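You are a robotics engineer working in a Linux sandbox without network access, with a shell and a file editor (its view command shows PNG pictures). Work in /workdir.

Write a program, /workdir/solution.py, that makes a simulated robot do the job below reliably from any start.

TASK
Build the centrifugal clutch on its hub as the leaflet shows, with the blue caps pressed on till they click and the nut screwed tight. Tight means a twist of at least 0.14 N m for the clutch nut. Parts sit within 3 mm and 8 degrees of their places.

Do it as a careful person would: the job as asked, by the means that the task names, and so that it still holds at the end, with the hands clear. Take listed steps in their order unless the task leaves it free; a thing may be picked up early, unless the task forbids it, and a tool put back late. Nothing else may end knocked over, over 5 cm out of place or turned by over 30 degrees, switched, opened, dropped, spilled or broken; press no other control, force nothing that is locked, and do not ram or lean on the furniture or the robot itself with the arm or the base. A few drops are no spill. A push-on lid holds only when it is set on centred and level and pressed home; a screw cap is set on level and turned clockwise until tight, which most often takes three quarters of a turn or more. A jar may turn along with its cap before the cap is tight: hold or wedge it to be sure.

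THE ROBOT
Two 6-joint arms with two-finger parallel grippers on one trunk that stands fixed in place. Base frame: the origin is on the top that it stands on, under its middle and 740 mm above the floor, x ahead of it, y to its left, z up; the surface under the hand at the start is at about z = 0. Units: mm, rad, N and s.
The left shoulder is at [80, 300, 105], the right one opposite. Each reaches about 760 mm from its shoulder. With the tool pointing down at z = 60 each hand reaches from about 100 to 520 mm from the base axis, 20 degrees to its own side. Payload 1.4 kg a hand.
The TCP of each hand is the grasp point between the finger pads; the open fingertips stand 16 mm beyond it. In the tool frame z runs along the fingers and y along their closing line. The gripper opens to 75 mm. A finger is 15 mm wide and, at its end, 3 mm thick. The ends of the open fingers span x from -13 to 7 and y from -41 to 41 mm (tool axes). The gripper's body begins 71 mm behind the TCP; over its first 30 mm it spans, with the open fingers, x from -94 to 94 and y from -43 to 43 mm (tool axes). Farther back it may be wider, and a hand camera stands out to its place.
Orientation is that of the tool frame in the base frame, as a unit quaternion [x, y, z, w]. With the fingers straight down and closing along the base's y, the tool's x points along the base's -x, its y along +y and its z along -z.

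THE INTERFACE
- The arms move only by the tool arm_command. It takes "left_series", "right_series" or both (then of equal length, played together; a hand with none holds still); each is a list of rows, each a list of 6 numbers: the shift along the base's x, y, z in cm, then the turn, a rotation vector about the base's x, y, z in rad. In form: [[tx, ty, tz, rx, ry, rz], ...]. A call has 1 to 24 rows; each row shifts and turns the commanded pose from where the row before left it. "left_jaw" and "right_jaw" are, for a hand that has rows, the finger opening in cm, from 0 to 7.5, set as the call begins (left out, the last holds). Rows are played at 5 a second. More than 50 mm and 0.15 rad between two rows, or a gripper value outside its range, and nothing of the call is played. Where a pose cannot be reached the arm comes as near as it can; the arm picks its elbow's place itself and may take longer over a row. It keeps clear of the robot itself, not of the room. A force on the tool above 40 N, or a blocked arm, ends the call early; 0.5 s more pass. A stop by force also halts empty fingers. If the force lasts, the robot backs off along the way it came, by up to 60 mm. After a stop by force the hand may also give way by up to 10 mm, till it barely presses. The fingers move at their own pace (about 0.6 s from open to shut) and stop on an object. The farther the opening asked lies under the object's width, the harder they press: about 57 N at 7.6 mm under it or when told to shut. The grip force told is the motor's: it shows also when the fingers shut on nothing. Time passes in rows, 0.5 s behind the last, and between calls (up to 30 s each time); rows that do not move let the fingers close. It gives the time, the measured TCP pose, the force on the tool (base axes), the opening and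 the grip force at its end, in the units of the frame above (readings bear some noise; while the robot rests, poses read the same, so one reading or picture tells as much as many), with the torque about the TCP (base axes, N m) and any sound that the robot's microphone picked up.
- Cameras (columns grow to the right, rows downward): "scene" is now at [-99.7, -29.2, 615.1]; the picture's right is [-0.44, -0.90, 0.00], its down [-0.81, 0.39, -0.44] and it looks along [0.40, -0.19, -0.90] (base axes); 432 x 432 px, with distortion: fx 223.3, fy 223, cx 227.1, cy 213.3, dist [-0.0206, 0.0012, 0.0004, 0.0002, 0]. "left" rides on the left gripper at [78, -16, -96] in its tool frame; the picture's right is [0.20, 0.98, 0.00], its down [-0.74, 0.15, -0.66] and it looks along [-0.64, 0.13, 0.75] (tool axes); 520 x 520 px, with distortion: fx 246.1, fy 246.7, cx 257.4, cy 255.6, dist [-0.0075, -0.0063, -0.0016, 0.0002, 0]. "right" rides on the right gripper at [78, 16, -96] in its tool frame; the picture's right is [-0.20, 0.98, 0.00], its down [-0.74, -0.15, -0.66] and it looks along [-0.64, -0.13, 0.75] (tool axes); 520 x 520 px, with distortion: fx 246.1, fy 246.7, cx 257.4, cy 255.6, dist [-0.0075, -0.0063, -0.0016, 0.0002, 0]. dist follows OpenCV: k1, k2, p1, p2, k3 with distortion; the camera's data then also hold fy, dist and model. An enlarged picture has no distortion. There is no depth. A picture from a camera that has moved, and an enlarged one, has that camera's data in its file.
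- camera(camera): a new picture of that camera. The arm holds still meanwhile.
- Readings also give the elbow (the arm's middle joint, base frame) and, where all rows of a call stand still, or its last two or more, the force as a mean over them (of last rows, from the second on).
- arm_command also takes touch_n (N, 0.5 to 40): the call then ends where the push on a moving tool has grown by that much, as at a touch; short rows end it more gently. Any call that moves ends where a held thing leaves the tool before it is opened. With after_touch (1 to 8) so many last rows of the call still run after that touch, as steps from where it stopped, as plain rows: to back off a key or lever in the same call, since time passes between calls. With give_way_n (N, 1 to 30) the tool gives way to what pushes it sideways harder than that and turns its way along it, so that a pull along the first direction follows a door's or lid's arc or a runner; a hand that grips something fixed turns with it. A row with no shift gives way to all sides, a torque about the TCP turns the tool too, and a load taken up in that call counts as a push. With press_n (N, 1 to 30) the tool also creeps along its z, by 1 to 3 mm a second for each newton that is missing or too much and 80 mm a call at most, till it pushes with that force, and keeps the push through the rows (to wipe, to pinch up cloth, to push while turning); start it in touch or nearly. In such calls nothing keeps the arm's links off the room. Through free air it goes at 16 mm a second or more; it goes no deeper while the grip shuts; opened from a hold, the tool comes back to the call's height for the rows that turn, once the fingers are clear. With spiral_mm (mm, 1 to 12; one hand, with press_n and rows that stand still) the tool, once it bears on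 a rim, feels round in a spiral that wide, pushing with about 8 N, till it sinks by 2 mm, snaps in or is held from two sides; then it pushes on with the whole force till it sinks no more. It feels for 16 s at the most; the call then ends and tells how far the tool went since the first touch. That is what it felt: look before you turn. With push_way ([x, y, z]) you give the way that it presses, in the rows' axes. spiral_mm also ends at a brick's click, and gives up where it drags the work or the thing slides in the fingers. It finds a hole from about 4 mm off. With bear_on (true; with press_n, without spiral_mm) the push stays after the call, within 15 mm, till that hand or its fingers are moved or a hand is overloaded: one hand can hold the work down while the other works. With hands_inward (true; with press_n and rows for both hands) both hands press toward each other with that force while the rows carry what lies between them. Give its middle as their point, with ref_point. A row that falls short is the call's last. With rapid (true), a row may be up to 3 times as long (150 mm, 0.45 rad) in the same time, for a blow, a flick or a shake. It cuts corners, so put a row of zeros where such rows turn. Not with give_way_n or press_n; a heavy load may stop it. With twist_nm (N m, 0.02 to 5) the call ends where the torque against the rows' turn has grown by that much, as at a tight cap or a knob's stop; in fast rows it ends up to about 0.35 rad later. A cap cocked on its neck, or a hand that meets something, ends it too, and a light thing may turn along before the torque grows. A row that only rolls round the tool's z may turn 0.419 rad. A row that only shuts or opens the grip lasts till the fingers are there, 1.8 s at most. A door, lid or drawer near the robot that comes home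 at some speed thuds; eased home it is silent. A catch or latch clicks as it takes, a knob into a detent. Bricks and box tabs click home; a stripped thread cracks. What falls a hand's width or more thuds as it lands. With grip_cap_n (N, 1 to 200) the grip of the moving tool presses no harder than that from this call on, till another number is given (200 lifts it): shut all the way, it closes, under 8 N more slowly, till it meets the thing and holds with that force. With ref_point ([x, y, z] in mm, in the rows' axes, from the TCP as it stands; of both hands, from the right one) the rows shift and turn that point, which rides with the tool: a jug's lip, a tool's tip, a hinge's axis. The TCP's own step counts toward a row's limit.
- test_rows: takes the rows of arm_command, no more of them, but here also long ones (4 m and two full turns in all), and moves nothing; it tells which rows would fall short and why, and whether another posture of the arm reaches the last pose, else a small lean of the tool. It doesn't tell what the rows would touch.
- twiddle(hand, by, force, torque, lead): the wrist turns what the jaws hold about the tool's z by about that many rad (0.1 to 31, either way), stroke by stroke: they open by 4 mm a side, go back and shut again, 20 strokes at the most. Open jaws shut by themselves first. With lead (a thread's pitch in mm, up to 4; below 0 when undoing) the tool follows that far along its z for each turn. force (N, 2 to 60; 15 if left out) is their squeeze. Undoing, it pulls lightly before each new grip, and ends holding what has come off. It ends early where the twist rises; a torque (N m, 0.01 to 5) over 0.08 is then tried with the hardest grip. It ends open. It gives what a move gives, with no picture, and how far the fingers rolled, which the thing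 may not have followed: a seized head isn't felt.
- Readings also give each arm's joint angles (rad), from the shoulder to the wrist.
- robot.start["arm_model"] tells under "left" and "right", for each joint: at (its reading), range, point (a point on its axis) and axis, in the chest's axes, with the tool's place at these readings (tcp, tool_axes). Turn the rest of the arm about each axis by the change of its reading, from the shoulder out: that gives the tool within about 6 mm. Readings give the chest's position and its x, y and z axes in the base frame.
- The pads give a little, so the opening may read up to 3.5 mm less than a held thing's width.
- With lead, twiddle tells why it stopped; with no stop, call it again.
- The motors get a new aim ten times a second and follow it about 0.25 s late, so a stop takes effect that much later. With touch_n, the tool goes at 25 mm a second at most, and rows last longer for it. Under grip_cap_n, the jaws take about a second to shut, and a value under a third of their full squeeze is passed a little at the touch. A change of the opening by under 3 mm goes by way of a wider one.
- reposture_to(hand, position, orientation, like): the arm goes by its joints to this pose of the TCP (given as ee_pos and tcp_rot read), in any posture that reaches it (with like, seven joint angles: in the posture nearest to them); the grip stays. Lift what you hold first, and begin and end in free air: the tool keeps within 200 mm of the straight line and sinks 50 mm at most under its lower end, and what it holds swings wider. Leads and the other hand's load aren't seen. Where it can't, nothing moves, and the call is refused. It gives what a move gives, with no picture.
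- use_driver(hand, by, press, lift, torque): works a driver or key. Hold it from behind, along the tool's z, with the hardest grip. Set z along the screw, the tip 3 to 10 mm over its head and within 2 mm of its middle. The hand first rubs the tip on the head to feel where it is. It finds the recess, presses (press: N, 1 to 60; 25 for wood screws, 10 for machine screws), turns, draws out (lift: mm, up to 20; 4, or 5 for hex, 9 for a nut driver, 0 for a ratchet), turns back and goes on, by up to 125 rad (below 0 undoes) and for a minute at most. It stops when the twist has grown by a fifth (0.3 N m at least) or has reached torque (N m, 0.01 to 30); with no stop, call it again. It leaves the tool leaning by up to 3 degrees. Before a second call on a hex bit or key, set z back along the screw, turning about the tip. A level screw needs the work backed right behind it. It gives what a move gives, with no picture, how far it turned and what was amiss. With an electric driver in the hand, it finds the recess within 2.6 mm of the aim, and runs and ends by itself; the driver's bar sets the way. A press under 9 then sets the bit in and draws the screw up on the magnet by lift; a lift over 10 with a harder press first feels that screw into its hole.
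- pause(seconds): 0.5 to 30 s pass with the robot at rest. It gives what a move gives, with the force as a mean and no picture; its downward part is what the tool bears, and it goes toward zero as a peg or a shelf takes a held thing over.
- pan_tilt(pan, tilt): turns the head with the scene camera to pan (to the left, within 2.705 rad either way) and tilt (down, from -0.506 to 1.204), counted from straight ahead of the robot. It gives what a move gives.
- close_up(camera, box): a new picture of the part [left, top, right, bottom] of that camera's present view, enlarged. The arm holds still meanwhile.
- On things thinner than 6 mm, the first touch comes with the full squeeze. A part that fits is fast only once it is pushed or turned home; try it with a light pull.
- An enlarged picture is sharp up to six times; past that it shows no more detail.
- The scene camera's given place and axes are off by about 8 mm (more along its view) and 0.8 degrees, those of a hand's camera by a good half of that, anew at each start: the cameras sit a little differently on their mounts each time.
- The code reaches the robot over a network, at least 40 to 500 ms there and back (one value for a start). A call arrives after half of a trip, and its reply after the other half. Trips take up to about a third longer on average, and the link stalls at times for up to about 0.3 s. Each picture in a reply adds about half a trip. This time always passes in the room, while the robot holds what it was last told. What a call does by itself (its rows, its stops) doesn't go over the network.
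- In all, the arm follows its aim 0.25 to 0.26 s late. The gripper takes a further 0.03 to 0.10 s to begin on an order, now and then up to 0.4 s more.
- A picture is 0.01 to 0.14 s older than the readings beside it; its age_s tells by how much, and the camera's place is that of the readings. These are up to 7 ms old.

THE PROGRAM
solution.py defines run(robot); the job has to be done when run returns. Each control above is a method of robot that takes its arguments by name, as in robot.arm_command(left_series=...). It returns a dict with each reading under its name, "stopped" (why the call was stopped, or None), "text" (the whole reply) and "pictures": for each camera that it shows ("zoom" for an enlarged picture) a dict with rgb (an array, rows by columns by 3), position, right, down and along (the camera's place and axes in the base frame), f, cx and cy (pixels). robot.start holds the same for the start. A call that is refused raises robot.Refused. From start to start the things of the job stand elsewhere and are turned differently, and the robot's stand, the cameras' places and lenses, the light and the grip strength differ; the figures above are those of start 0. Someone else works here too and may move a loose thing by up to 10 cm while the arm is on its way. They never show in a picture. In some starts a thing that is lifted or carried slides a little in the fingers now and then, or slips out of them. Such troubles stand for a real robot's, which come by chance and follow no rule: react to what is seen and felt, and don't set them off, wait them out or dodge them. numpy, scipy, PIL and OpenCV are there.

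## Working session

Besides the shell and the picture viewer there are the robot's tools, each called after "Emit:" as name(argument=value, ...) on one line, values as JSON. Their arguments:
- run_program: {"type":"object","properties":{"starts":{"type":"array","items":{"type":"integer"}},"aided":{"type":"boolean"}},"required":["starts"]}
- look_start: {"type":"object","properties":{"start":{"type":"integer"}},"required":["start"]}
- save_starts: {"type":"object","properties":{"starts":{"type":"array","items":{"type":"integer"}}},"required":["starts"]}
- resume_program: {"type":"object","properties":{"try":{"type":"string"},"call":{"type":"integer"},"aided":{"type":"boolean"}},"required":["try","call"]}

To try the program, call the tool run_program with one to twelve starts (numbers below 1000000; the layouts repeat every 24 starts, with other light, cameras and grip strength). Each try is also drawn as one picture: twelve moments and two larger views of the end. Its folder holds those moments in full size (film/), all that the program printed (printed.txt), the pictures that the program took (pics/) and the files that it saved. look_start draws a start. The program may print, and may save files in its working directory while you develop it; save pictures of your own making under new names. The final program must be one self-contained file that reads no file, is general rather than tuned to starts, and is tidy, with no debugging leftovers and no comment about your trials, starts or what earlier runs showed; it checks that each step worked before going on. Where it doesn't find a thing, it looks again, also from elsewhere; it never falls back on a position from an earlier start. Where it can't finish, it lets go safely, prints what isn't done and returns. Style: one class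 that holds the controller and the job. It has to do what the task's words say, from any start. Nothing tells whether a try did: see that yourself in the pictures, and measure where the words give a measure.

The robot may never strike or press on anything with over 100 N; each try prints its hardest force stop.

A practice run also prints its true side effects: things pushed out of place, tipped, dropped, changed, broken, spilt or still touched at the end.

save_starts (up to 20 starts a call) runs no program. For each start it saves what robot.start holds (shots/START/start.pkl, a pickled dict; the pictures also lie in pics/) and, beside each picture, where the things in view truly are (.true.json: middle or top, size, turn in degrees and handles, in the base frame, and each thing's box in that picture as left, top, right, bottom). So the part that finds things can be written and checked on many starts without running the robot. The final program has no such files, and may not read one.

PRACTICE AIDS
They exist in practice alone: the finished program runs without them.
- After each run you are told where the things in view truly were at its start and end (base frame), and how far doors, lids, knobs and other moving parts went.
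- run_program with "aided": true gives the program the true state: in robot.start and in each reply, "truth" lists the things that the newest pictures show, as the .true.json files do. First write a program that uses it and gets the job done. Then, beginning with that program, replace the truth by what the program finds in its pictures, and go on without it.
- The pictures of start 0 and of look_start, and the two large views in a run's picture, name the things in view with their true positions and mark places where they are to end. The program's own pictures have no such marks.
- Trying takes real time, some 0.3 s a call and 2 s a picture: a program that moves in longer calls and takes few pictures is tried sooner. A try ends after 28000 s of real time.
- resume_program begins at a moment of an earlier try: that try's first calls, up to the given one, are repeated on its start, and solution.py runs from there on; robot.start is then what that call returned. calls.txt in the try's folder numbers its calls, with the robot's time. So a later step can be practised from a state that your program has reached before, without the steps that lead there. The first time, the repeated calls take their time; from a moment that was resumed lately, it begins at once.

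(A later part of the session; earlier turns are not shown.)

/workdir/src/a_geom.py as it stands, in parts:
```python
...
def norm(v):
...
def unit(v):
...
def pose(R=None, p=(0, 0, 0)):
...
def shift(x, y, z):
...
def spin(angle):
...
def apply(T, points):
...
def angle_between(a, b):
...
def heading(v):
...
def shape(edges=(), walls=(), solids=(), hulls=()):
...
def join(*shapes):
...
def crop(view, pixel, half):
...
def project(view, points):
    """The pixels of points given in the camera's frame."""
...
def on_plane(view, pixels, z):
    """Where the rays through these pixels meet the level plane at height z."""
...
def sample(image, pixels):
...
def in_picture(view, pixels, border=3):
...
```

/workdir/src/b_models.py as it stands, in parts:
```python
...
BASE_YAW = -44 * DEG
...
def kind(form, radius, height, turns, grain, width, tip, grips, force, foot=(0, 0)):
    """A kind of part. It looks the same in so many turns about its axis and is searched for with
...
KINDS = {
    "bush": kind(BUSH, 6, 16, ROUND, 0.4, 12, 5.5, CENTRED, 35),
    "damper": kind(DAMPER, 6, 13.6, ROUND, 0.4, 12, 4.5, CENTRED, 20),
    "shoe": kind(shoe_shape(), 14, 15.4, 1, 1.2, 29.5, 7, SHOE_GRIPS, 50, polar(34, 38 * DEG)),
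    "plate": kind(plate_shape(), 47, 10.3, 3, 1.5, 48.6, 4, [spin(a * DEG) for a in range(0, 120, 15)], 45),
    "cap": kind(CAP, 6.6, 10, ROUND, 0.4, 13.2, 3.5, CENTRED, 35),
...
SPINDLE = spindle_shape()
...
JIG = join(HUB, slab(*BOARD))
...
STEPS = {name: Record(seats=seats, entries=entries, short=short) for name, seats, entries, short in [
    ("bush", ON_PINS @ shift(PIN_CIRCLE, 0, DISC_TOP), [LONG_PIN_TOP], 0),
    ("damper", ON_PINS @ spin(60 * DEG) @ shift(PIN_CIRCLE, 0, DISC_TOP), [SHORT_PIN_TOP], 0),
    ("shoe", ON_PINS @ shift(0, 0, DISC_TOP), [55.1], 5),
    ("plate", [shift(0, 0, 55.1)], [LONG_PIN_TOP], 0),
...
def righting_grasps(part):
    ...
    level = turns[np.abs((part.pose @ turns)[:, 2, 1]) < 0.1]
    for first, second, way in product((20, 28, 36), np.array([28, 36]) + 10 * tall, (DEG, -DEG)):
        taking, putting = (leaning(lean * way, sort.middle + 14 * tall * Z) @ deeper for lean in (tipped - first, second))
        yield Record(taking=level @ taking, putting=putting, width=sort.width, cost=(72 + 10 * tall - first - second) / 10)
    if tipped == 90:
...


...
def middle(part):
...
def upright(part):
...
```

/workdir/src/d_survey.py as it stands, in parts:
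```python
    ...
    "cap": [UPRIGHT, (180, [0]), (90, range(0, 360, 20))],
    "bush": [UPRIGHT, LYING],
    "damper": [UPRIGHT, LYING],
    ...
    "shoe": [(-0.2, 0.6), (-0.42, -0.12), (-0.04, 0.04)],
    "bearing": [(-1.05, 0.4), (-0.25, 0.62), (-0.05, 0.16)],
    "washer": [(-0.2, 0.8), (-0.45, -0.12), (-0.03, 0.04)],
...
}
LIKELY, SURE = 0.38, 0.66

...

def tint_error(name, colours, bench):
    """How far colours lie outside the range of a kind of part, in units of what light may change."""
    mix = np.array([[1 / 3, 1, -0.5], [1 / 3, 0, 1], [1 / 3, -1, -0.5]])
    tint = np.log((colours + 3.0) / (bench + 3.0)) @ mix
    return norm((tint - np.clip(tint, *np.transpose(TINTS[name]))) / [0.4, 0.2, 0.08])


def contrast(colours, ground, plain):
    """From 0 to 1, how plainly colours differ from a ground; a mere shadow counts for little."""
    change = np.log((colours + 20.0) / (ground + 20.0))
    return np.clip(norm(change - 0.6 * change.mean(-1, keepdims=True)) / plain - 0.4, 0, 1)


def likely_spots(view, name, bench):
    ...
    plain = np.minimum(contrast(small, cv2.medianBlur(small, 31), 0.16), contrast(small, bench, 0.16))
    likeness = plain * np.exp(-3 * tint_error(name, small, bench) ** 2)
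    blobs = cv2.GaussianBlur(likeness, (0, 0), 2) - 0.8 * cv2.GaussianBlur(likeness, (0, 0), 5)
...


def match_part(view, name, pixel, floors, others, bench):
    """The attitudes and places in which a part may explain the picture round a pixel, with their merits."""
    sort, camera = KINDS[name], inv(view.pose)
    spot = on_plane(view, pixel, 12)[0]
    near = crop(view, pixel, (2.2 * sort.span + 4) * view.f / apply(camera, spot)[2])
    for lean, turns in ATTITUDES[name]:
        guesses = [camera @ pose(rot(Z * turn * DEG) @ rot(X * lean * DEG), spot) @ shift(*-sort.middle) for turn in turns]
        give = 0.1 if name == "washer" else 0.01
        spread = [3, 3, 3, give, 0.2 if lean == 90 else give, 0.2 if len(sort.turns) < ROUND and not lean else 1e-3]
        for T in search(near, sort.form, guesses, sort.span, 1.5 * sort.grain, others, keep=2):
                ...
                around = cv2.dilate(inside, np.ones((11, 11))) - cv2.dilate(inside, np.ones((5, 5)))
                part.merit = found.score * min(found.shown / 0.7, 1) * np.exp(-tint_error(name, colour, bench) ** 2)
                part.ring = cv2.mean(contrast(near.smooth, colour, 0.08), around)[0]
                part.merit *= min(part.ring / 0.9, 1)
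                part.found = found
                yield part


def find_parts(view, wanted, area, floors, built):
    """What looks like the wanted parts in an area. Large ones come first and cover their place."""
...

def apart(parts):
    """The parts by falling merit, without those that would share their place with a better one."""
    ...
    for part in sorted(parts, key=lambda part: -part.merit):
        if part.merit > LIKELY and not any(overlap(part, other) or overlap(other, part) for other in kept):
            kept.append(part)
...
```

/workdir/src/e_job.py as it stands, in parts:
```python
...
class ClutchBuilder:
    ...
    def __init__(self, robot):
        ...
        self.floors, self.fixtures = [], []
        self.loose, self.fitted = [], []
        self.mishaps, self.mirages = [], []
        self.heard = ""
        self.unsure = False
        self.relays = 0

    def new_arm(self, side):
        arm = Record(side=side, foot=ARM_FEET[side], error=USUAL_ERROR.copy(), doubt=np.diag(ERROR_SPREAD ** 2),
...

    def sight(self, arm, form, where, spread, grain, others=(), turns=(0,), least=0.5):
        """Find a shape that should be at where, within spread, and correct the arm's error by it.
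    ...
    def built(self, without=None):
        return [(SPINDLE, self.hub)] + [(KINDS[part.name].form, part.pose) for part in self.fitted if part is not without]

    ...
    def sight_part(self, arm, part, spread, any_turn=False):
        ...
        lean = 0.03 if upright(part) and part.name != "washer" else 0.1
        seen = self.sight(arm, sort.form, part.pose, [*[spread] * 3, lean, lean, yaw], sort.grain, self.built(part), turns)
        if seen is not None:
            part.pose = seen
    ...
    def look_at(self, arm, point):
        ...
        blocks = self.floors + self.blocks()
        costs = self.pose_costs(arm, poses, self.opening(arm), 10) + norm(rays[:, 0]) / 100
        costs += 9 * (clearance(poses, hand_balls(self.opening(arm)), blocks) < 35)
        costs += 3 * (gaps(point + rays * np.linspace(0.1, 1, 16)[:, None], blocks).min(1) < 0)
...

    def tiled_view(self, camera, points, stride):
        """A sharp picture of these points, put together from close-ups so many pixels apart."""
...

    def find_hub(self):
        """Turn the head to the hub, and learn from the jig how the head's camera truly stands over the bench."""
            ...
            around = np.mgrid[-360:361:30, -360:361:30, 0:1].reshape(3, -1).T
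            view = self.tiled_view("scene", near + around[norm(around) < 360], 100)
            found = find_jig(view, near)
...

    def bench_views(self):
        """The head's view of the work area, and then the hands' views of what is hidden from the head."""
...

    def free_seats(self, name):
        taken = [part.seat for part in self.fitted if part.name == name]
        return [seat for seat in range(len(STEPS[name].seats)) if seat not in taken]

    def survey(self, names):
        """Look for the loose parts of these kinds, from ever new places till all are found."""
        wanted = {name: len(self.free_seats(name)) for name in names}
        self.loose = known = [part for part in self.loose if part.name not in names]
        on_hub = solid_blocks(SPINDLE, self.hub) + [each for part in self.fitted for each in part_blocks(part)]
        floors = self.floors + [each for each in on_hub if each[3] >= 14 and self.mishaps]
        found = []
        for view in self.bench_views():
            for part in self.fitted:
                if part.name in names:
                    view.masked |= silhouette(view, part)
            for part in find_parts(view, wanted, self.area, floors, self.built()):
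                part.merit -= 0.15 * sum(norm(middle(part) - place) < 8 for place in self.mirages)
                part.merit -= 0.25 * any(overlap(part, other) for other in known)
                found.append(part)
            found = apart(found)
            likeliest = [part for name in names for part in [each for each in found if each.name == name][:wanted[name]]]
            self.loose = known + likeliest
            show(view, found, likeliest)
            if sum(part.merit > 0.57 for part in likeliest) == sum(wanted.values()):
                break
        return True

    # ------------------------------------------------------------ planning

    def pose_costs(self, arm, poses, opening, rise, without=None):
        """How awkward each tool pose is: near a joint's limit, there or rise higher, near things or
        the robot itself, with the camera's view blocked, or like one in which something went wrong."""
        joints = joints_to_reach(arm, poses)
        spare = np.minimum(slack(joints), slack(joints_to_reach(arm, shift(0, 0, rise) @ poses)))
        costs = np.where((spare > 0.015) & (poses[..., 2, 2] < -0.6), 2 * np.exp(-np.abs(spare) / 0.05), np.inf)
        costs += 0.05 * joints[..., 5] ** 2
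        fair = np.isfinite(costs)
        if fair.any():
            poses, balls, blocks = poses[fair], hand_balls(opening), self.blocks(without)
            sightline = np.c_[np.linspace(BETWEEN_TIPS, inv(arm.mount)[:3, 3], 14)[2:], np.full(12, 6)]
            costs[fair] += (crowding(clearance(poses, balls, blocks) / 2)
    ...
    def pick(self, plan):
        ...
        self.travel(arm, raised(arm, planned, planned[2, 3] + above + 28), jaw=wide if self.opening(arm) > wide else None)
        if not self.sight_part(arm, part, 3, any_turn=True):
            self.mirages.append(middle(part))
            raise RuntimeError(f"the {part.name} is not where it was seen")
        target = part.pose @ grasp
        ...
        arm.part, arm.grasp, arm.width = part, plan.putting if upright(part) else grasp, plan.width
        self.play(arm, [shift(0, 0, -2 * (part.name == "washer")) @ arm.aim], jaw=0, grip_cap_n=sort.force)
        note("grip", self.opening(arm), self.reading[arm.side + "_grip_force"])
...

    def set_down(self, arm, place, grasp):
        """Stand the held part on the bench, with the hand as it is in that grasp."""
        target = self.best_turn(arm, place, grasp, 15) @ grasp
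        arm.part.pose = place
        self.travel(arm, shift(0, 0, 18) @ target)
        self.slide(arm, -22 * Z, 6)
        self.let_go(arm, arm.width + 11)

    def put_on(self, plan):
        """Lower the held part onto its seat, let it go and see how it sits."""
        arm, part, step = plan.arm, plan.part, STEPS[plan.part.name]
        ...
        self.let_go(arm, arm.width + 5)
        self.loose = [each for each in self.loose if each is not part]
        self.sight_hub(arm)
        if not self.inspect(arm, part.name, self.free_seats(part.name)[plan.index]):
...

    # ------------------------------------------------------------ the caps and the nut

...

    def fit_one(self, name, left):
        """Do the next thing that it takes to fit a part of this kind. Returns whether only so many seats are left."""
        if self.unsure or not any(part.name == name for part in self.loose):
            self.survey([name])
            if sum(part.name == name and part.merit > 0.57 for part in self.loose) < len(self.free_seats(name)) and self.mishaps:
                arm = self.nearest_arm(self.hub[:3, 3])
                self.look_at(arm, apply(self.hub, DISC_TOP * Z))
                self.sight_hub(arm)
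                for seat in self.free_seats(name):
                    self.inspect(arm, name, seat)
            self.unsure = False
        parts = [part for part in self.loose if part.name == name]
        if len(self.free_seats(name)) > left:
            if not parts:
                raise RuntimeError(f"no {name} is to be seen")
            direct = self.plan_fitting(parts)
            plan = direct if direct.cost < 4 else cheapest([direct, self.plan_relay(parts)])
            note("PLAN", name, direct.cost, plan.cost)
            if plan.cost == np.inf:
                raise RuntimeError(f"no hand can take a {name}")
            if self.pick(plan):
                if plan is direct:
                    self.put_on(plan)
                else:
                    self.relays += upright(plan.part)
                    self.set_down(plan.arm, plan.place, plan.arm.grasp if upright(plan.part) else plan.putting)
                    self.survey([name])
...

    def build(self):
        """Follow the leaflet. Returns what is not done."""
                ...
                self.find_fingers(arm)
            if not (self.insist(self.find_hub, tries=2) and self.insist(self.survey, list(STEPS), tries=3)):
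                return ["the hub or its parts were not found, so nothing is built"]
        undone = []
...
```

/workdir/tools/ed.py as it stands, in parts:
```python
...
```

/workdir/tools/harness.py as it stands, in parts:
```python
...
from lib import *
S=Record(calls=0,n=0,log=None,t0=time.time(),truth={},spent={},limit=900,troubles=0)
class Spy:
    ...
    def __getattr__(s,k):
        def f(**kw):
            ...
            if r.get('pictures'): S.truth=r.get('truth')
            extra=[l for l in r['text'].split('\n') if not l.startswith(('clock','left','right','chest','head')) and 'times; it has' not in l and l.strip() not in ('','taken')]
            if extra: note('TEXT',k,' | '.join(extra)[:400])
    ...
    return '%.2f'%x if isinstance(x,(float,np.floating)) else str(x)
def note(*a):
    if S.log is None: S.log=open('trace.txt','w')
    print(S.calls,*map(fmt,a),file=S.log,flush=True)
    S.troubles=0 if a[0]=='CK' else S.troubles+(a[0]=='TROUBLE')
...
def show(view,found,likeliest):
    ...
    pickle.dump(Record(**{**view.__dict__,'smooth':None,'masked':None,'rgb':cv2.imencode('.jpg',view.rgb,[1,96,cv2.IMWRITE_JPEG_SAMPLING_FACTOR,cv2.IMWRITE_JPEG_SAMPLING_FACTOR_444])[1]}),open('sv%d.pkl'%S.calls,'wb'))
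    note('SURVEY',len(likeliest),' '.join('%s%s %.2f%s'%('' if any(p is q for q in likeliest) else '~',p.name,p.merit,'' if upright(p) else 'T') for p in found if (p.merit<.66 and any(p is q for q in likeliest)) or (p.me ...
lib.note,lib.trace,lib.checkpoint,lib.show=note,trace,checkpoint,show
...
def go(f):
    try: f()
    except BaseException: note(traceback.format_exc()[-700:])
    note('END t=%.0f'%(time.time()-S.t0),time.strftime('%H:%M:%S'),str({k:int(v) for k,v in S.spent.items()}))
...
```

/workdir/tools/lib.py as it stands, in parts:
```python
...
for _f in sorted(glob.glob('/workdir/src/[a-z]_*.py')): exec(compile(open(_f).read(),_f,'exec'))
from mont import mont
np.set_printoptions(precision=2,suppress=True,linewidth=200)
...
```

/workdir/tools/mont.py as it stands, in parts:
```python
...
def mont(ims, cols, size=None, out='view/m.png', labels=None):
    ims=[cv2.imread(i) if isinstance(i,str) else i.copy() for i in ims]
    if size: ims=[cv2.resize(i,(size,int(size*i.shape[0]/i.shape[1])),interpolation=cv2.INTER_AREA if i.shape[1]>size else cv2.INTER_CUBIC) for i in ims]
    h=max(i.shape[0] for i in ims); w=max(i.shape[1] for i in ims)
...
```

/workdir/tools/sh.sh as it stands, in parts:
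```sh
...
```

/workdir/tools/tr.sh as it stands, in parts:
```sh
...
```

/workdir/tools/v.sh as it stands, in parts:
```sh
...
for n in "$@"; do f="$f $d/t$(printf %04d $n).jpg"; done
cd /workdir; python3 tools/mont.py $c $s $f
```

View /workdir/view/m.png

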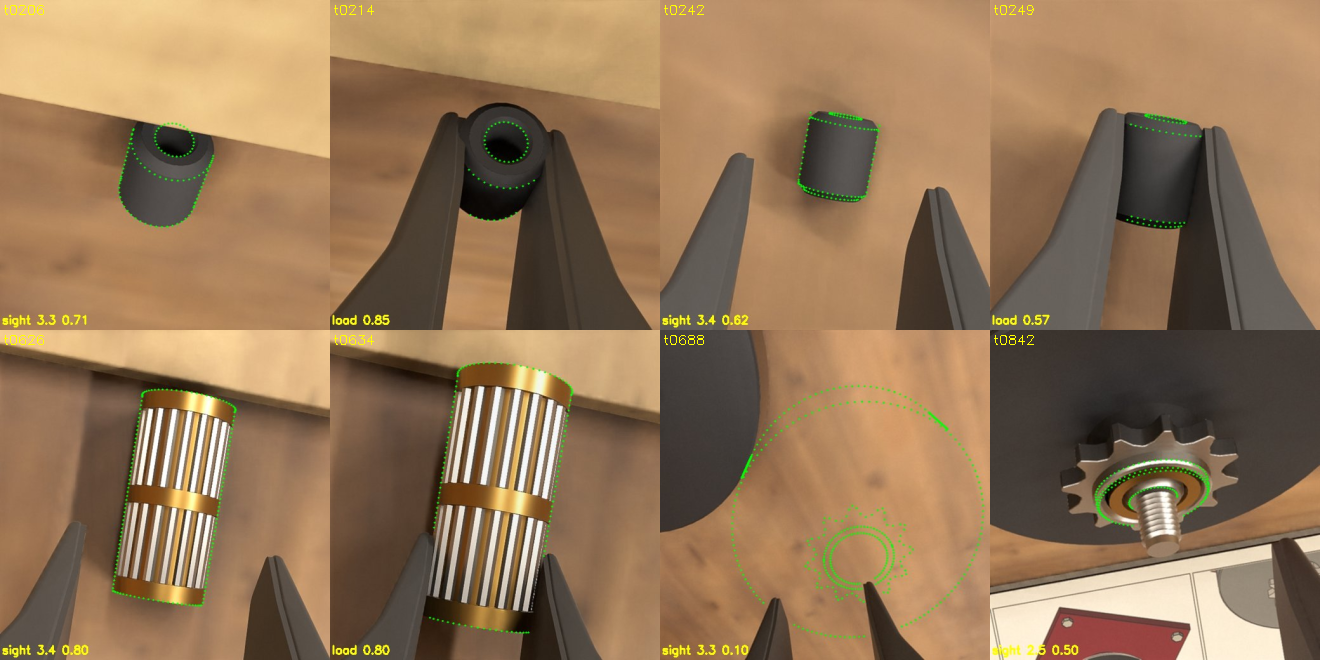

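View /workdir/view/a.jpg

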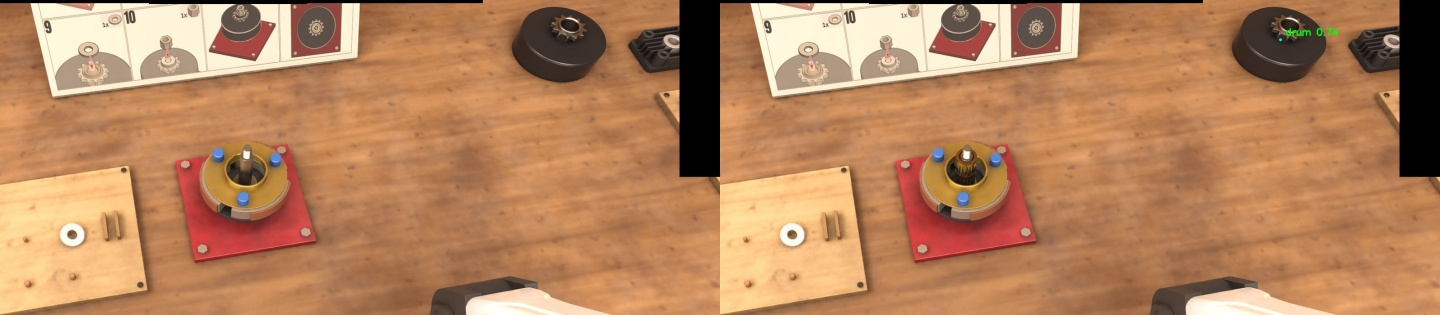

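```bash
cd /workdir; cp -r src data/src_v2; python3 - <<'E'
import sys; sys.path.insert(0,'tools')
from ed import edit
edit('src/d_survey.py',
('def tint_error','def contrast'),
'''def tint_error(name, colours, bench):
    """How far colours lie outside the range of a kind of part, in units of what light may change.
    Where metal glares white, its colour tells nothing."""
    mix = np.array([[1 / 3, 1, -0.5], [1 / 3, 0, 1], [1 / 3, -1, -0.5]])
    tint = np.log((colours + 3.0) / (bench + 3.0)) @ mix
    glare = 0 if name in ("drum", "damper", "cap") else np.clip((colours.min(-1) - 170.0) / 60, 0, 0.8)
    return norm((tint - np.clip(tint, *np.transpose(TINTS[name]))) / [0.4, 0.2, 0.08]) * (1 - glare)


''',
('def match_part','        give = 0.1'),
'''def match_part(view, name, pixel, floors, others, bench):
    """The attitudes and places in which a part may explain the picture round a pixel, with their merits."""
    sort, camera = KINDS[name], inv(view.pose)
    for lean, turns in ATTITUDES[name]:
        tipped = pose(rot(X * lean * DEG)) @ shift(*-sort.middle)
        spot = middle(grounded(view, name, shift(*on_plane(view, pixel, 0)[0]) @ tipped, floors))
        near = crop(view, pixel, (2.2 * sort.span + 4) * view.f / apply(camera, spot)[2])
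        guesses = [camera @ shift(*spot) @ spin(turn * DEG) @ tipped for turn in turns]
''',
'''                part.merit = found.score * min(found.shown / 0.7, 1) * np.exp(-tint_error(name, colour, bench) ** 2)
                part.ring = cv2.mean(contrast(near.smooth, colour, 0.08), around)[0]
                part.merit *= min(part.ring / 0.9, 1)
                part.found = found
''','''                outlined = cv2.mean(contrast(near.smooth, colour, 0.08), around)[0]
                part.merit = found.score * min(found.shown / 0.7, 1) * min(outlined / 0.9, 1)
                part.merit *= np.exp(-tint_error(name, colour, bench) ** 2)
                note(None, part, found, outlined, tint_error(name, colour, bench), colour, bench)
''',
('def find_parts','def apart'),
'''def find_parts(view, wanted, area, floors, built, bench):
    """What looks like the wanted parts in an area. Large ones come first and cover their place."""
    others = [(form, inv(view.pose) @ T) for form, T in built]
    parts = []
    for name in sorted(wanted, key=lambda name: -KINDS[name].span):
        spots = (pixel for pixel in likely_spots(view, name, bench)
                 if in_picture(view, pixel) and norm(area - on_plane(view, pixel, 0)).min() < 15)
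        for pixel in islice(spots, 20 + len(area) // 12):
            for part in apart(match_part(view, name, pixel, floors, others, bench)):
                parts.append(part)
                if part.merit > PLAIN:
                    view.masked |= silhouette(view, part)
            if sum(part.name == name and part.merit > PLAIN for part in parts) >= wanted[name]:
                break
    return apart(parts)


def in_sight(view, points, blocks):
    """Which of these points a view shows with room round them."""
    rays = points + (view.pose[:3, 3] - points) * np.linspace(0, 1, 30)[:, None, None]
    free = (gaps(rays, blocks) > 0.2 * rays[..., 2]) | (rays[..., 2] < 20)
    return in_picture(view, project(view, apply(inv(view.pose), points)), view.f / 30) & free.all(0)


''',
'LIKELY, SURE = 0.38, 0.66','FAINT, LIKELY, SURE, PLAIN = 0.4, 0.47, 0.6, 0.66  # grades of the merit with which a part is seen',
'if part.merit > LIKELY and not any','if part.merit > FAINT and not any',
'"bush": [UPRIGHT, LYING]','"bush": [UPRIGHT, LYING]')
edit('src/b_models.py',
'''product((20, 28, 36), np.array([28, 36]) + 10 * tall, (DEG, -DEG)):''','''product((26, 32, 38), np.array([33, 38]) + 8 * tall, (DEG, -DEG)):''',
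'cost=(72 + 10 * tall - first - second) / 10)','cost=(76 + 8 * tall - first - second) ** 2 / 60)')
edit('src/e_job.py',
'''        self.loose, self.fitted = [], []
''','''        self.fitted, self.loose, self.runners_up = [], [], []
''',
'''        self.unsure = False
        self.relays = 0
''','''        self.unsure = False
        self.unchecked_seat = None
        self.relays = 0
''',
'''        return [(SPINDLE, self.hub)] + [''','''        return [(JIG, self.hub)] + [''',
'''costs = self.pose_costs(arm, poses, self.opening(arm), 10) + norm(rays[:, 0]) / 100
''','''costs = self.pose_costs(arm, poses, self.opening(arm), 10) + norm(rays[:, 0]) / 100 - 5 * unit(rays)[:, 0, 2]
''',
('    def tiled_view','    def find_hub'),
'''    def tiled_view(self, camera, whole, points, stride):
        """A sharp picture of these points, put together from close-ups so many pixels apart."""
        pixels = project(whole, apply(inv(whole.pose), points))
        pixels = pixels[in_picture(whole, pixels)]
        if not len(pixels):
            raise RuntimeError(f"the {camera} camera does not see the bench")
        corners = np.unique((pixels - pixels.min(0)) // stride, axis=0) * stride + pixels.min(0)
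        return stitch(whole, [self.enlarge(camera, whole, corner + [[-3], [stride + 3]]) for corner in corners])

''',
'self.tiled_view("scene", near + around','self.tiled_view("scene", self.whole_view("scene"), near + around',
('    def bench_views','    # ------------------------------------------------------------ planning'),
'''    def free_seats(self, name):
        taken = [part.seat for part in self.fitted if part.name == name]
        return [seat for seat in range(len(STEPS[name].seats)) if seat not in taken]

    def bench_colour(self, whole):
        bare = self.area[gaps(self.area, self.floors[1:]) > 10]
        pixels = project(whole, apply(inv(whole.pose), bare))
        pixels = np.r_[pixels[in_sight(whole, bare, self.blocks())], [whole.lens[:2, 2]]]
        return np.median(sample(whole.smooth, pixels[None])[0], 0)

    def rank(self, parts):
        """Of each kind, believe in as many of these parts as the clutch still lacks."""
        self.loose, self.runners_up = [], []
        for part in apart(parts):
            lacking = len(self.free_seats(part.name)) > sum(each.name == part.name for each in self.loose)
            (self.loose if lacking else self.runners_up).append(part)

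    def remember(self, name, T, merit):
        self.rank(self.loose + self.runners_up + [Record(name=name, pose=T, merit=merit, by_hand=merit > SURE)])

    def forget(self, part):
        self.loose, self.runners_up = ([each for each in parts if each is not part] for parts in (self.loose, self.runners_up))

    def survey(self):
        """Look for all loose parts with the head. Returns which points of the work area it sees."""
        self.rest()
        whole = self.whole_view("scene")
        whole.pose = self.head
        wanted = {name: len(self.free_seats(name)) for name in STEPS if self.free_seats(name)}
        view = self.tiled_view("scene", whole, self.area, 66)
        found = find_parts(view, wanted, self.area, self.floors, self.built(), self.bench_colour(whole))
        for part in found:
            part.by_hand = False
            part.merit -= 0.15 * sum(each.name == part.name and overlap(part, each) for each in self.mirages)
        self.rank(found + [part for part in self.loose if part.by_hand])
        show(view, self.loose + self.runners_up, self.loose)
        return in_sight(whole, self.area, self.blocks())

    def survey_by_hand(self, name, point):
        """The same for one kind of part, with a hand's camera and round a point. It may also lie on the clutch."""
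        arm = min(self.arms, key=lambda arm: norm(arm.foot - point) + 60 * arm.resting)
        self.take_over(arm)
        self.look_at(arm, point)
        whole, patch = self.whole_view(arm.side), norm(self.area - point) < 170
        whole.pose = self.tool(arm) @ inv(arm.mount)
        view = self.tiled_view(arm.side, whole, self.area[patch], 200)
        for each, hull in product((whole, view), self.hand(arm)[0].hulls):
            cv2.fillConvexPoly(each.masked, cv2.convexHull(np.int32(project(each, apply(arm.mount, hull)))), 1)
        clutch = solid_blocks(SPINDLE, self.hub) + [each for part in self.fitted for each in part_blocks(part)]
        floors = self.floors + [each for each in clutch if each[3] >= 14]
        found = find_parts(view, {name: len(STEPS[name].seats)}, self.area[patch], floors, self.built(), self.bench_colour(whole))
        seats = apply(self.hub, riding(np.array(STEPS[name].seats), KINDS[name].middle[None])[:, 0])
        found = [part for part in found if norm(seats - middle(part)).min() > 12]
        for part in found:
            part.by_hand = True
        self.rank(found + [part for part in self.loose + self.runners_up if part.name != name or all(
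            norm(middle(part) - middle(each)) > 20 for each in found if each.merit > SURE)])
        show(view, self.loose + self.runners_up, self.loose)
        return patch & in_sight(whole, self.area, self.blocks())

    def seek(self, name):
        """Loose parts of a kind that are known for sure. Till there is one, a hand looks at what is
        doubtful or tipped, the head looks again, and then the hands look where it is least well seen."""
        chances = np.exp(-(norm(self.area - self.hub[:3, 3]) / 400) ** 2)
        seen = self.survey() if self.unsure else None
        for least in np.linspace(SURE, FAINT, 20):
            parts = [part for part in self.loose + self.runners_up if part.name == name]
            sure = [part for part in parts if (part.merit > least if part.by_hand else part.merit > SURE and upright(part))]
            doubtful = [part for part in parts if part.merit > LIKELY and not part.by_hand]
            if sure:
                return sure[:len(self.free_seats(name))]
            if doubtful:
                self.forget(doubtful[0])
                self.mirages.append(doubtful[0])
                self.survey_by_hand(name, middle(doubtful[0]))
            elif seen is None:
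                seen = self.survey()
            else:
                chances[seen] *= 0.05
                point = self.area[((norm(self.area - self.area[:, None]) < 70) @ chances).argmax()]
                seen = self.survey_by_hand(name, point) | (norm(self.area - point) < 50)
        raise RuntimeError(f"no {name} is to be seen")

''',
'''        if not self.sight_part(arm, part, 3, any_turn=True):
            self.mirages.append(middle(part))
''','''        if not self.sight_part(arm, part, 5 if part.by_hand else 3, any_turn=True):
            self.forget(part)
            self.mirages.append(part)
''',
'''        self.play(arm, [shift(0, 0, -2 * (part.name''','''        self.forget(part)
        self.play(arm, [shift(0, 0, -2 * (part.name''',
('    def set_down','    def put_on'),
'''    def set_down(self, arm, place, grasp):
        """Stand the held part on the bench, with the hand as it is in that grasp."""
        part, target = arm.part, self.best_turn(arm, place, grasp, 15) @ grasp
        self.travel(arm, shift(0, 0, 18) @ target)
        self.check_grip(arm)
        self.slide(arm, -22 * Z, 6)
        self.let_go(arm, arm.width + 11)
        self.remember(part.name, place, 1 if upright(part) else SURE)

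''',
'''        self.heard = ""
        for _ in range(3):
            self.hover''','''        self.heard, self.unchecked_seat = "", self.free_seats(part.name)[plan.index]
        for _ in range(3):
            self.hover''',
('        self.loose = [each for each in self.loose if each is not part]\n        self.sight_hub','    # ------------------------------------------------------------ the caps'),
'''        if not self.inspect(arm, part.name):
            raise RuntimeError(f"the {part.name} is not seen on its seat")

    def inspect(self, arm, name):
        """Look for a part on the seat last worked at. It counts as fitted if it sits right, and else as still loose."""
        seat, leeway = self.unchecked_seat, STEPS[name].short * (name == "nut")
        right = Record(name=name, pose=self.hub @ STEPS[name].seats[seat], seat=seat, clicked=self.clicked())
        part = Record(name=name, pose=shift(0, 0, leeway) @ right.pose)
        self.sight_hub(arm)
        if not self.sight_part(arm, part, 2.5, any_turn=name != "plate"):
            return False
        off, self.unchecked_seat = middle(part) - middle(right), None
        note("INSPECT", name, off, angle_between(part.pose[:3, 2], Z) / DEG)
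        if norm(off[:2]) < 3 and off[2] < 4 + leeway and part.pose[2, 2] > np.cos(7 * DEG):
            right.pose = part.pose if name == "nut" else right.pose
            self.fitted.append(right)
        else:
            self.remember(name, part.pose, 1)
        return True

''',
('    def fit_one','    def build'),
'''    def fit_one(self, name, left):
        """Do the next thing that it takes to fit a part of this kind. Returns whether only so many seats are left."""
        if self.unchecked_seat is not None:
            point = apply(self.hub @ STEPS[name].seats[self.unchecked_seat], KINDS[name].middle)
            arm = self.nearest_arm(point)
            self.look_at(arm, point)
            self.inspect(arm, name)
            self.unchecked_seat = None
        if len(self.free_seats(name)) > left:
            parts, self.unsure = self.seek(name), False
            direct = self.plan_fitting(parts)
            plan = direct if direct.cost < 4 else cheapest([direct, self.plan_relay(parts)])
            note("PLAN", name, direct.cost, plan.cost)
            if plan.cost == np.inf:
                self.forget(parts[0])
                self.mirages.append(parts[0])
                raise RuntimeError(f"no hand can take a {name}")
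            if self.pick(plan):
                if plan is direct:
                    self.put_on(plan)
                else:
                    self.relays += upright(plan.part)
                    self.set_down(plan.arm, plan.place, plan.arm.grasp if upright(plan.part) else plan.putting)
        return len(self.free_seats(name)) <= left

''',
'''            if not (self.insist(self.find_hub, tries=2) and self.insist(self.survey, list(STEPS), tries=3)):
                return ["the hub or its parts were not found, so nothing is built"]''',
'''            if not self.insist(self.find_hub, tries=3):
                return ["the hub was not found, so nothing is built"]''',
'''sort.grain, self.built(part), turns)
''','''sort.grain, self.built(part), turns, least)
''',
'''        seen = self.sight(arm, sort.form, part.pose, [*[spread]''','''        least = 0.6 if part.name == "washer" else 0.48  # the drum's boss is much like a washer
        seen = self.sight(arm, sort.form, part.pose, [*[spread]''',
'others=(), turns=(0,), least=0.5):','others, turns, least):')
edit('tools/harness.py','def note(*a):\n','def note(*a):\n    if a[0] is None: return\n','limit=900','limit=1000',
"""' '.join('%s%s %.2f%s'%(""","""' '.join('%s%s %.2f%s%s'%(""","""'' if upright(p) else 'T') for p""","""'' if upright(p) else 'T','h'*p.by_hand) for p""","for p in found if (p.merit<.66","for p in found if p.by_hand or (p.merit<.66",
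"note(traceback.format_exc()[-700:])","note(traceback.format_exc()[-700:] if sys.exc_info()[0] is not KeyboardInterrupt else 'ABORT')")
edit('tools/lib.py','from mont import mont','''def note(*a):
    if a[0] is None: a[1].found,a[1].ring,a[1].tint,a[1].colour,a[1].bench=a[2:]
from mont import mont''')
E
cat > tools/det.py <<'E'
from offline import *
import time,multiprocessing,os
cv2.setNumThreads(1)
def level(s):
    if isinstance(s,str) and '/sv' in s:
        m=pickle.load(open(s,'rb')); m.rgb=cv2.imdecode(m.rgb,1); m.smooth=cv2.GaussianBlur(np.float32(m.rgb),(0,0),.8); m.masked=cv2.dilate(cv2.erode(np.uint8(m.rgb.max(-1)<3),np.ones((21,21))),np.ones((29,29)))
        return m,pickle.load(open(glob.glob(os.path.dirname(s)+'/ck*.pkl')[0],'rb'))['hub'],1
    if isinstance(s,str):
        m=pickle.load(open(s,'rb'))[0]; m.rgb=cv2.imdecode(m.rgb,1); m.masked=cv2.imdecode(m.masked,0); m.smooth=cv2.GaussianBlur(np.float32(m.rgb),(0,0),.8); r=m.jig
    else:
        m=getmos(s); m.masked=cv2.dilate(cv2.erode(np.uint8(m.rgb.sum(-1)==0),np.ones((21,21))),np.ones((29,29))); r=fit(m,JIG,inv(m.pose)@HUBS[s]['W']@spin(-HUBS[s]['phase']-BASE_YAW),[3,3,3,.01,.01,.01],8)
    W=m.pose@r.pose; hub=shift(*W[:2,3],0)@spin(heading(W[:,0])); m.pose=hub@inv(r.pose); return m,hub,r.score
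def one(s):
    t0=time.time(); m,hub,sc=level(s); floors,fix=jig_blocks(hub); area=work_area(hub,scenery_blocks(find_leaflet(m,hub)))
    px=project(m,apply(inv(m.pose),area[gaps(area,floors[1:])>10])); bench=np.median(sample(m.smooth,px[None,in_picture(m,px)])[0],0)
    parts=find_parts(m,{n:len(s.seats) for n,s in STEPS.items()},area,floors,[(JIG,hub)],bench); old=not isinstance(s,str)
    if isinstance(s,str): s=int(s.split('start')[1].split('/')[0])
    tr=[t for t in TRUTH[s%24] if t['kind'] in KINDS]; C=np.array([middle(Record(name=t['kind'],pose=tpose(t))) for t in tr])
    d=[min((middle(p)-c for c,t in zip(C,tr) if t['kind']==p.name),key=norm) for p in parts if p.merit>.6]; off=np.median(d,0)
    pickle.dump((hub,off,parts,find_leaflet(m,hub)),open('data/found%d.pkl'%s,'wb'))
    used=set(); o=[]
    for t,c in zip(tr,C):
        k=[i for i,p in enumerate(parts) if p.name==t['kind'] and norm((middle(p)-c-off)[:2])<10]
        if not k: o.append('-%s'%t['kind']); continue
        used.add(k[0]); p=parts[k[0]]; tilt=angle_between(p.pose[:3,2],Z)/DEG
        if p.merit<.6 or abs(tilt-t['tilt'])>15: o.append('%s %.2f(%.2f %.2f %.1f) t%d/%d'%(p.name,p.merit,p.found.score,p.ring,p.tint,tilt,t['tilt']))
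    f=['%s %.2f t%d'%(p.name,p.merit,angle_between(p.pose[:3,2],Z)/DEG) for i,p in enumerate(parts) if i not in used and p.merit>.55]
    print(s,'%.0fs'%(time.time()-t0),', '.join(o),*(['FALSE:']+f[:1] if f else []),flush=True)
def firsts(): return [min(glob.glob(d+'/sv*.pkl'),key=lambda f:int(f.split('/sv')[1][:-4])) for d in sorted(glob.glob('runs/*')) if glob.glob(d+'/sv[0-9][0-9].pkl')]
if __name__=='__main__':
    multiprocessing.Pool(2).map(one,[int(a) if a.isdigit() else a for a in sys.argv[1:]] or glob.glob('runs/031*/mos.pkl')+firsts(),1)
E
python3 tools/det.py
```

```text
46 21s plate 0.42(0.42 1.00 0.0) t0/0
47 29s -plate
27 21s -damper
25 9s bush 0.67(0.67 1.00 0.0) t89/0
33 9s 
24 46s washer 0.57(0.57 1.00 0.0) t21/27
71 30s -plate, -bearing, -drum FALSE: drum 0.75 t0
```

```bash
cd /workdir; cat > /tmp/a.py <<'E'
import sys; sys.path.insert(0,'/workdir/tools')
from det import *
for f in ['runs/035_start71/sv34.pkl','runs/031_start47/mos.pkl']:
    m,hub,_=level(f); floors,fix=jig_blocks(hub); area=work_area(hub,scenery_blocks(find_leaflet(m,hub)))
    px=project(m,apply(inv(m.pose),area[gaps(area,floors[1:])>10])); bench=np.median(sample(m.smooth,px[None,in_picture(m,px)])[0],0)
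    c=np.array([283-310,240+130,11])+hub[:3,3]; u=project(m,apply(inv(m.pose),c))
    P=[p for p in likely_spots(m,'bearing',bench) if in_picture(m,p) and norm(area-on_plane(m,p,0)).min()<15]
    print([(i,(p-u).round()) for i,p in enumerate(P) if norm(p-u)<70])
    for p in match_part(m,'bearing',u,floors,[(JIG,inv(m.pose)@hub)],bench): print(middle(p)-c,p.pose[:3,2],p.merit,p.found.score,p.ring,p.tint,p.colour,bench)
E
python3 /tmp/a.py
```

```text
[(12, array([43.,  4.])), (41, array([-0., 40.])), (86, array([51., 48.])), (89, array([-44.,  33.])), (156, array([-7., -3.]))]
[-24.65 -20.18  13.01] [-0.  0.  1.] 0.4060083972595351 0.4240174737790967 0.9802707906514989 0.20832864381267108 [185.55 149.1  115.21] [198.91 138.25  91.56]
[-28.48  -0.41  13.03] [-0.  0.  1.] 0.3219344512295584 0.35949998445158743 0.9788654415323736 0.332214052531426 [193.04 155.83 122.98] [198.91 138.25  91.56]
[-7.92  0.64  0.61] [ 0.03 -1.   -0.  ] 0.5171717742945435 0.7198032700207757 0.9990163093390014 0.5749807538054837 [197.19 165.89 132.05] [198.91 138.25  91.56]
[-5.13 -3.15  0.54] [ 0.28  0.96 -0.  ] 0.3708120672944518 0.41792181171148 0.9834696687715262 0.3458308612603586 [190.32 156.03 121.57] [198.91 138.25  91.56]
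[(16, array([40., -6.])), (57, array([ 7., 27.])), (74, array([-40.,  14.])), (77, array([ -6., -13.]))]
[-19.63   3.59  13.03] [-0.  0.  1.] 0.4203503332588812 0.43279619213659704 0.9882027913779338 0.17081697484173458 [162.08 143.18 126.3 ] [157.36 123.61  91.53]
[-19.64 -17.81  13.02] [0. 0. 1.] 0.44721899869924303 0.4517833008289989 0.9758797662842235 0.10076823564306198 [153.85 135.4  118.14] [157.36 123.61  91.53]
[-2.24  1.72  0.58] [ 0.01 -1.   -0.  ] 0.6330331845128658 0.731037212275829 1.0 0.3793962565434472 [172.25 156.62 140.12] [157.36 123.61  91.53]
[-2.32 -3.18  0.54] [ 0.04 -1.   -0.  ] 0.4375620396617624 0.5223741635717142 1.0 0.4209104642065564 [168.04 153.25 137.84] [157.36 123.61  91.53]
```

```bash
cd /workdir; python3 - <<'E'
import sys; sys.path.insert(0,'tools')
from ed import edit
edit('src/d_survey.py','(-0.25, 0.62)','(-0.38, 0.62)',
'''    likeness = plain * np''','''    if name == "bearing":  # on the whole it has the bench's colour, but its needles make stripes
        stripes = contrast(np.float32(view.rgb), cv2.blur(view.smooth, (9, 9)), 0.12)
        plain = np.maximum(plain, 1.5 * cv2.resize(stripes, plain.shape[::-1], interpolation=cv2.INTER_AREA))
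    likeness = plain * np''')
edit('src/e_job.py','1 if upright(part) else SURE)','1 if upright(part) and not self.unsure else SURE)',
'''            sure = [part for part in parts if (part.merit > least if part.by_hand else part.merit > SURE and upright(part))]
''','''            sure = [part for part in parts if (part.merit > least if part.by_hand else
                                               part.merit > SURE and upright(part) and len(self.mishaps) < 2)]
''',
'self.sight_part(arm, part, 5 if part.by_hand else 3, any_turn=True)','self.sight_part(arm, part, 5, any_turn=True)',
'[*[spread] * 3, lean, lean, yaw], sort.grain, self.built(part), turns, least)','spread, sort.grain, self.built(part), turns, least)',
'''        least = 0.6 if part.name''','''        spread = [spread, spread, min(spread, 3) if upright(part) else spread, lean, lean, yaw]
        least = 0.6 if part.name''')
E
python3 /tmp/a.py | grep '^\[('
```

```text
[(0, array([36., 11.])), (4, array([-7., 19.])), (33, array([-51.,  26.])), (126, array([ 51., -32.]))]
[(0, array([34., -6.])), (2, array([-13.,   7.])), (43, array([-53.,  14.])), (111, array([20., 34.]))]
```

Emit:
run_program(starts=[57,48])

```text
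start 57: the program ran to its end; ended at 371 s after 340 calls; force stops 1, the hardest at 40 N; side effects: none; picture: runs/036_start57/film.png
truly, at the start (base frame, mm): rubber damper middle [411.0, 148.0, 7.0], turned 27.0 degrees; clutch shoe middle [444.0, -29.0, 8.0], turned 7.0 degrees; bronze pivot bush middle [468.0, 144.0, 8.0], turned -96.0 degrees; rubber damper middle [250.0, 419.0, 6.0], turned -176.0 degrees; clutch shoe middle [260.0, -73.0, 8.0], turned -53.0 degrees; rubber damper middle [449.0, 41.0, 7.0], turned -128.0 degrees; clutch shoe middle [352.0, -77.0, 8.0], turned 19.0 degrees; side plate middle [157.0, -189.0, 6.0], turned 77.0 degrees; needle bearing middle [225.0, 134.0, 24.0], turned -80.0 degrees; sprocket drum middle [393.0, -267.0, 24.0], turned 21.0 degrees; thrust washer middle [316.0, 277.0, 11.0], turned -68.0 degrees; blue retaining cap middle [510.0, 323.0, 5.0], turned -167.0 degrees; blue retaining cap middle [412.0, 83.0, 5.0], turned -101.0 degrees; blue retaining cap middle [255.0, 374.0, 14.0], turned -164.0 degrees; clutch nut middle [192.0, 281.0, 8.0], turned 176.0 degrees; cylinder head middle [445.0, -555.0, 12.0], turned -90.0 degrees
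truly, at the end (base frame, mm): bronze pivot bush middle [337.0, 96.0, 47.0], turned 33.0 degrees; rubber damper middle [301.0, 107.0, 46.0], turned 19.0 degrees; clutch shoe middle [444.0, -29.0, 8.0], turned 7.0 degrees; bronze pivot bush middle [319.0, 33.0, 47.0], turned -63.0 degrees; clutch shoe middle [260.0, -73.0, 8.0], turned -53.0 degrees; bronze pivot bush middle [274.0, 80.0, 47.0], turned 133.0 degrees; rubber damper middle [283.0, 44.0, 46.0], turned 112.0 degrees; clutch shoe middle [352.0, -77.0, 8.0], turned 19.0 degrees; side plate middle [157.0, -189.0, 6.0], turned 77.0 degrees; needle bearing middle [225.0, 134.0, 24.0], turned -80.0 degrees; sprocket drum middle [393.0, -267.0, 24.0], turned 21.0 degrees; thrust washer middle [316.0, 277.0, 11.0], turned -68.0 degrees; blue retaining cap middle [510.0, 323.0, 5.0], turned -167.0 degrees; clutch nut middle [192.0, 281.0, 8.0], turned 176.0 degrees; clutch leaflet middle [602.0, 60.0, 133.0], turned -91.0 degrees
Trying again: the damper is not where it was seen.
Trying again: the left arm was stopped: stopped in row 3 (left hand): the force on the tool passed its limit at 40 N (the readings are from after the stop); the commanded pose is now the measured one.
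Trying again: no hand can take a damper.
Trying again: no hand can take a damper.

start 48: the program ran to its end; ended at 1003 s after 683 calls; force stops 0; side effects: cl nut is still touched; picture: runs/036_start48/film.png
truly, at the start (base frame, mm): clutch shoe middle [165.0, -340.0, 8.0], turned -107.0 degrees; clutch shoe middle [434.0, -150.0, 8.0], turned 77.0 degrees; bronze pivot bush middle [255.0, 162.0, 17.0], turned -33.0 degrees; clutch shoe middle [249.0, -364.0, 8.0], turned -4.0 degrees; side plate middle [129.0, -520.0, 6.0], turned 174.0 degrees; needle bearing middle [311.0, -258.0, 24.0], turned 56.0 degrees; sprocket drum middle [451.0, -295.0, 24.0], turned 9.0 degrees; thrust washer middle [313.0, 38.0, 16.0], turned -103.0 degrees; blue retaining cap middle [106.0, 170.0, 5.0], turned 134.0 degrees; clutch nut middle [264.0, -263.0, 8.0], turned 19.0 degrees; hand cleaner tin middle [665.0, 270.0, 50.0], turned -100.0 degrees; clutch leaflet middle [629.0, -130.0, 133.0], turned -90.0 degrees; rusty recoil spring middle [570.0, 520.0, 7.0], turned -90.0 degrees; scrap tray middle [170.0, 515.0, 14.0], turned -90.0 degrees; gasket set carton middle [675.0, -630.0, 55.0], turned -94.0 degrees
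truly, at the end (base frame, mm): sprocket drum middle [309.0, -130.0, 65.0], turned 74.0 degrees; thrust washer middle [310.0, -130.0, 91.0], turned 83.0 degrees; clutch nut middle [310.0, -130.0, 103.0], turned -129.0 degrees; clutch leaflet middle [629.0, -130.0, 133.0], turned -90.0 degrees
Trying again: the bush is not where it was seen.
Trying again: the right hand does not find the hub.
Trying again: the washer is not seen on its seat.
Trying again: the nut is not between the fingers.
Trying again: the nut is not between the fingers.
Trying again: the nut is not between the fingers.
Trying again: the nut is not between the fingers.
```

```bash
cd /workdir; tools/sh.sh 036_start57; tools/sh.sh 036_start48
```

```text
32 SURVEY 17 cap 0.90T damper 0.68T
62:bush[0.2 0.3 1.2] 83:bush[-0.6 0.4 1.3] 109:bush[-0.2 0.3 1.6] 131:damper[-0.1 0.3 0.6] 155:damper[-0.0 -0.2 0.7] 
161 SURVEY 12 cap 0.90T damper 0.69Th
161 PLAN damper inf 2.76
164 sight 5.5 0.28 0.49 [-1.1 -3.0 5.3 0.4 -0.4 0.0]
164 TROUBLE the damper is not where it was seen
187 SURVEY 12 cap 0.89T damper 0.42T
193 SURVEY 12 cap 0.89T damper 0.56Th ~damper 0.42Th ~damper 0.40Th
200 SURVEY 12 cap 0.89T damper 0.56Th ~damper 0.52Th ~damper 0.42Th ~damper 0.40Th
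210 SURVEY 12 cap 0.89T damper 0.56Th ~damper 0.52Th ~damper 0.42Th ~damper 0.40Th
216 SURVEY 12 cap 0.89T damper 0.56Th ~damper 0.53Th ~damper 0.52Th ~damper 0.42Th ~damper 0.40Th
223 SURVEY 12 cap 0.89T damper 0.56Th ~damper 0.53Th ~damper 0.52Th ~damper 0.42Th ~damper 0.40Th
223 PLAN damper inf 10.61
227 TEXT arm_command stops so far: 1, the hardest at 40 N | stopped in row 3 (left hand): the force on the tool passed its limit at 40 N (the readings are from after the stop); the commanded pose is now the measured one
227 TROUBLE the left arm was stopped: stopped in row 3 (left hand): the force on the tool passed its limit at 40 N (the readings are from after the stop); the commanded pose is now the measured one
228 TEXT arm_command stops so far: 1, the hardest at 40 N
229 TEXT arm_command stops so far: 1, the hardest at 40 N
230 TEXT arm_command stops so far: 1, the hardest at 40 N
231 TEXT arm_command stops so far: 1, the hardest at 40 N
232 TEXT arm_command stops so far: 1, the hardest at 40 N
250 SURVEY 12 cap 0.89T damper 0.56Th
251 TEXT arm_command stops so far: 1, the hardest at 40 N
256 SURVEY 12 cap 0.89T damper 0.56Th ~damper 0.51Th ~damper 0.44Th
257 TEXT arm_command stops so far: 1, the hardest at 40 N
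263 SURVEY 12 cap 0.89T damper 0.56Th ~damper 0.55Th ~damper 0.51Th ~damper 0.44Th
264 TEXT arm_command stops so far: 1, the hardest at 40 N
265 TEXT arm_command stops so far: 1, the hardest at 40 N
271 SURVEY 12 cap 0.89T damper 0.56Th ~damper 0.55Th ~damper 0.51Th ~damper 0.44Th
272 TEXT arm_command stops so far: 1, the hardest at 40 N
277 SURVEY 12 cap 0.89T damper 0.56Th ~damper 0.55Th ~damper 0.51Th ~damper 0.47Th ~damper 0.44Th
278 TEXT arm_command stops so far: 1, the hardest at 40 N
279 TEXT arm_command stops so far: 1, the hardest at 40 N
284 SURVEY 12 cap 0.89T damper 0.56Th ~damper 0.55Th ~damper 0.51Th ~damper 0.47Th ~damper 0.44Th
284 PLAN damper inf inf
284 TROUBLE no hand can take a damper
285 TEXT arm_command stops so far: 1, the hardest at 40 N
286 TEXT arm_command stops so far: 1, the hardest at 40 N
287 TEXT arm_command stops so far: 1, the hardest at 40 N
288 TEXT arm_command stops so far: 1, the hardest at 40 N
306 SURVEY 12 cap 0.90T damper 0.44T
307 TEXT arm_command stops so far: 1, the hardest at 40 N
312 SURVEY 12 cap 0.90T damper 0.44T
313 TEXT arm_command stops so far: 1, the hardest at 40 N
319 SURVEY 12 cap 0.90T damper 0.54Th
320 TEXT arm_command stops so far: 1, the hardest at 40 N
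321 TEXT arm_command stops so far: 1, the hardest at 40 N
327 SURVEY 12 cap 0.90T damper 0.54Th
328 TEXT arm_command stops so far: 1, the hardest at 40 N
333 SURVEY 12 cap 0.90T damper 0.55Th ~damper 0.54Th
334 TEXT arm_command stops so far: 1, the hardest at 40 N
335 TEXT arm_command stops so far: 1, the hardest at 40 N
340 SURVEY 12 cap 0.90T damper 0.55Th ~damper 0.54Th
340 PLAN damper inf inf
340 TROUBLE no hand can take a damper
340 ABORT
340 END t=444 21:34:41 {'close_up': 115, 'arm_command': 220, 'pan_tilt': 1, 'camera': 21}
31 SURVEY 17 cap 0.66 bush 0.64 shoe 0.62
35 sight 6.2 0.00 0.63 [3.5 9.6 24.1 -0.0 0.0 -0.0]
35 TROUBLE the bush is not where it was seen
56 SURVEY 17 bush 0.65 shoe 0.63
84:bush[-1.0 -0.0 1.7] 109:bush[-0.4 -0.5 1.4] 133:bush[-0.3 -0.0 1.2] 157:damper[-0.4 -0.5 1.2] 184:damper[0.0 -0.0 1.2] 210:damper[-0.3 0.0 1.1] 235:shoe[0.0 0.7 0.0] 261:shoe[-0.5 -0.1 -0.1] 
261 PLAN shoe 4.02 4.02
285:shoe[1.0 -0.3 -0.1] 313:plate[-0.4 -0.3 0.7] 337:cap[0.0 -0.3 1.9] 374:cap[-0.4 -0.1 1.4] 407:cap[0.1 -0.1 1.9] 438:bearing[-0.5 -0.3 1.2] 
453 sight 0.8 0.25 0.14 [2.0 0.6 2.0 0.1 -0.0 -0.4]
453 TROUBLE the right hand does not find the hub
461 sight 2.5 0.32 0.74 [5.7 -4.3 -7.2 0.4 -3.8 -13.1]
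479 SURVEY 3 drum 0.65
510:drum[-1.0 -0.0 -1.1] 
510 PLAN washer 6.76 5.38
553 sight 2.5 0.53 0.92 [-0.1 0.1 1.9 -3.4 -1.2 -0.0]
553 TROUBLE the washer is not seen on its seat
559:washer[0.3 -0.4 2.9] 
586 pulled 102.57 [-2.1 -0.3 -8.0]
591:nut[0.4 0.2 10.2] 
635 TROUBLE the nut is not between the fingers
651 TROUBLE the nut is not between the fingers
667 TROUBLE the nut is not between the fingers
683 TROUBLE the nut is not between the fingers
683 ABORT
683 END t=1149 21:46:27 {'close_up': 203, 'arm_command': 783, 'pan_tilt': 1, 'camera': 5}
```

```bash
cd /workdir; sed -i "s/if not l.startswith(('clock',/if not l.startswith(('stops so far','clock',/" tools/harness.py; python3 - <<'E'
import sys; sys.path.insert(0,'tools')
from ed import edit
edit('tools/mont.py',"    if size: ims=[cv2.resize(i,(size,int(size*i.shape[0]/i.shape[1])),","    if size: ims=[cv2.resize(i,(int(size*i.shape[1]/max(i.shape)),int(size*i.shape[0]/max(i.shape))),")
E
tools/v.sh 036_start57 3 500 161 164 193 200 210 216
```

```text
(no output)
```

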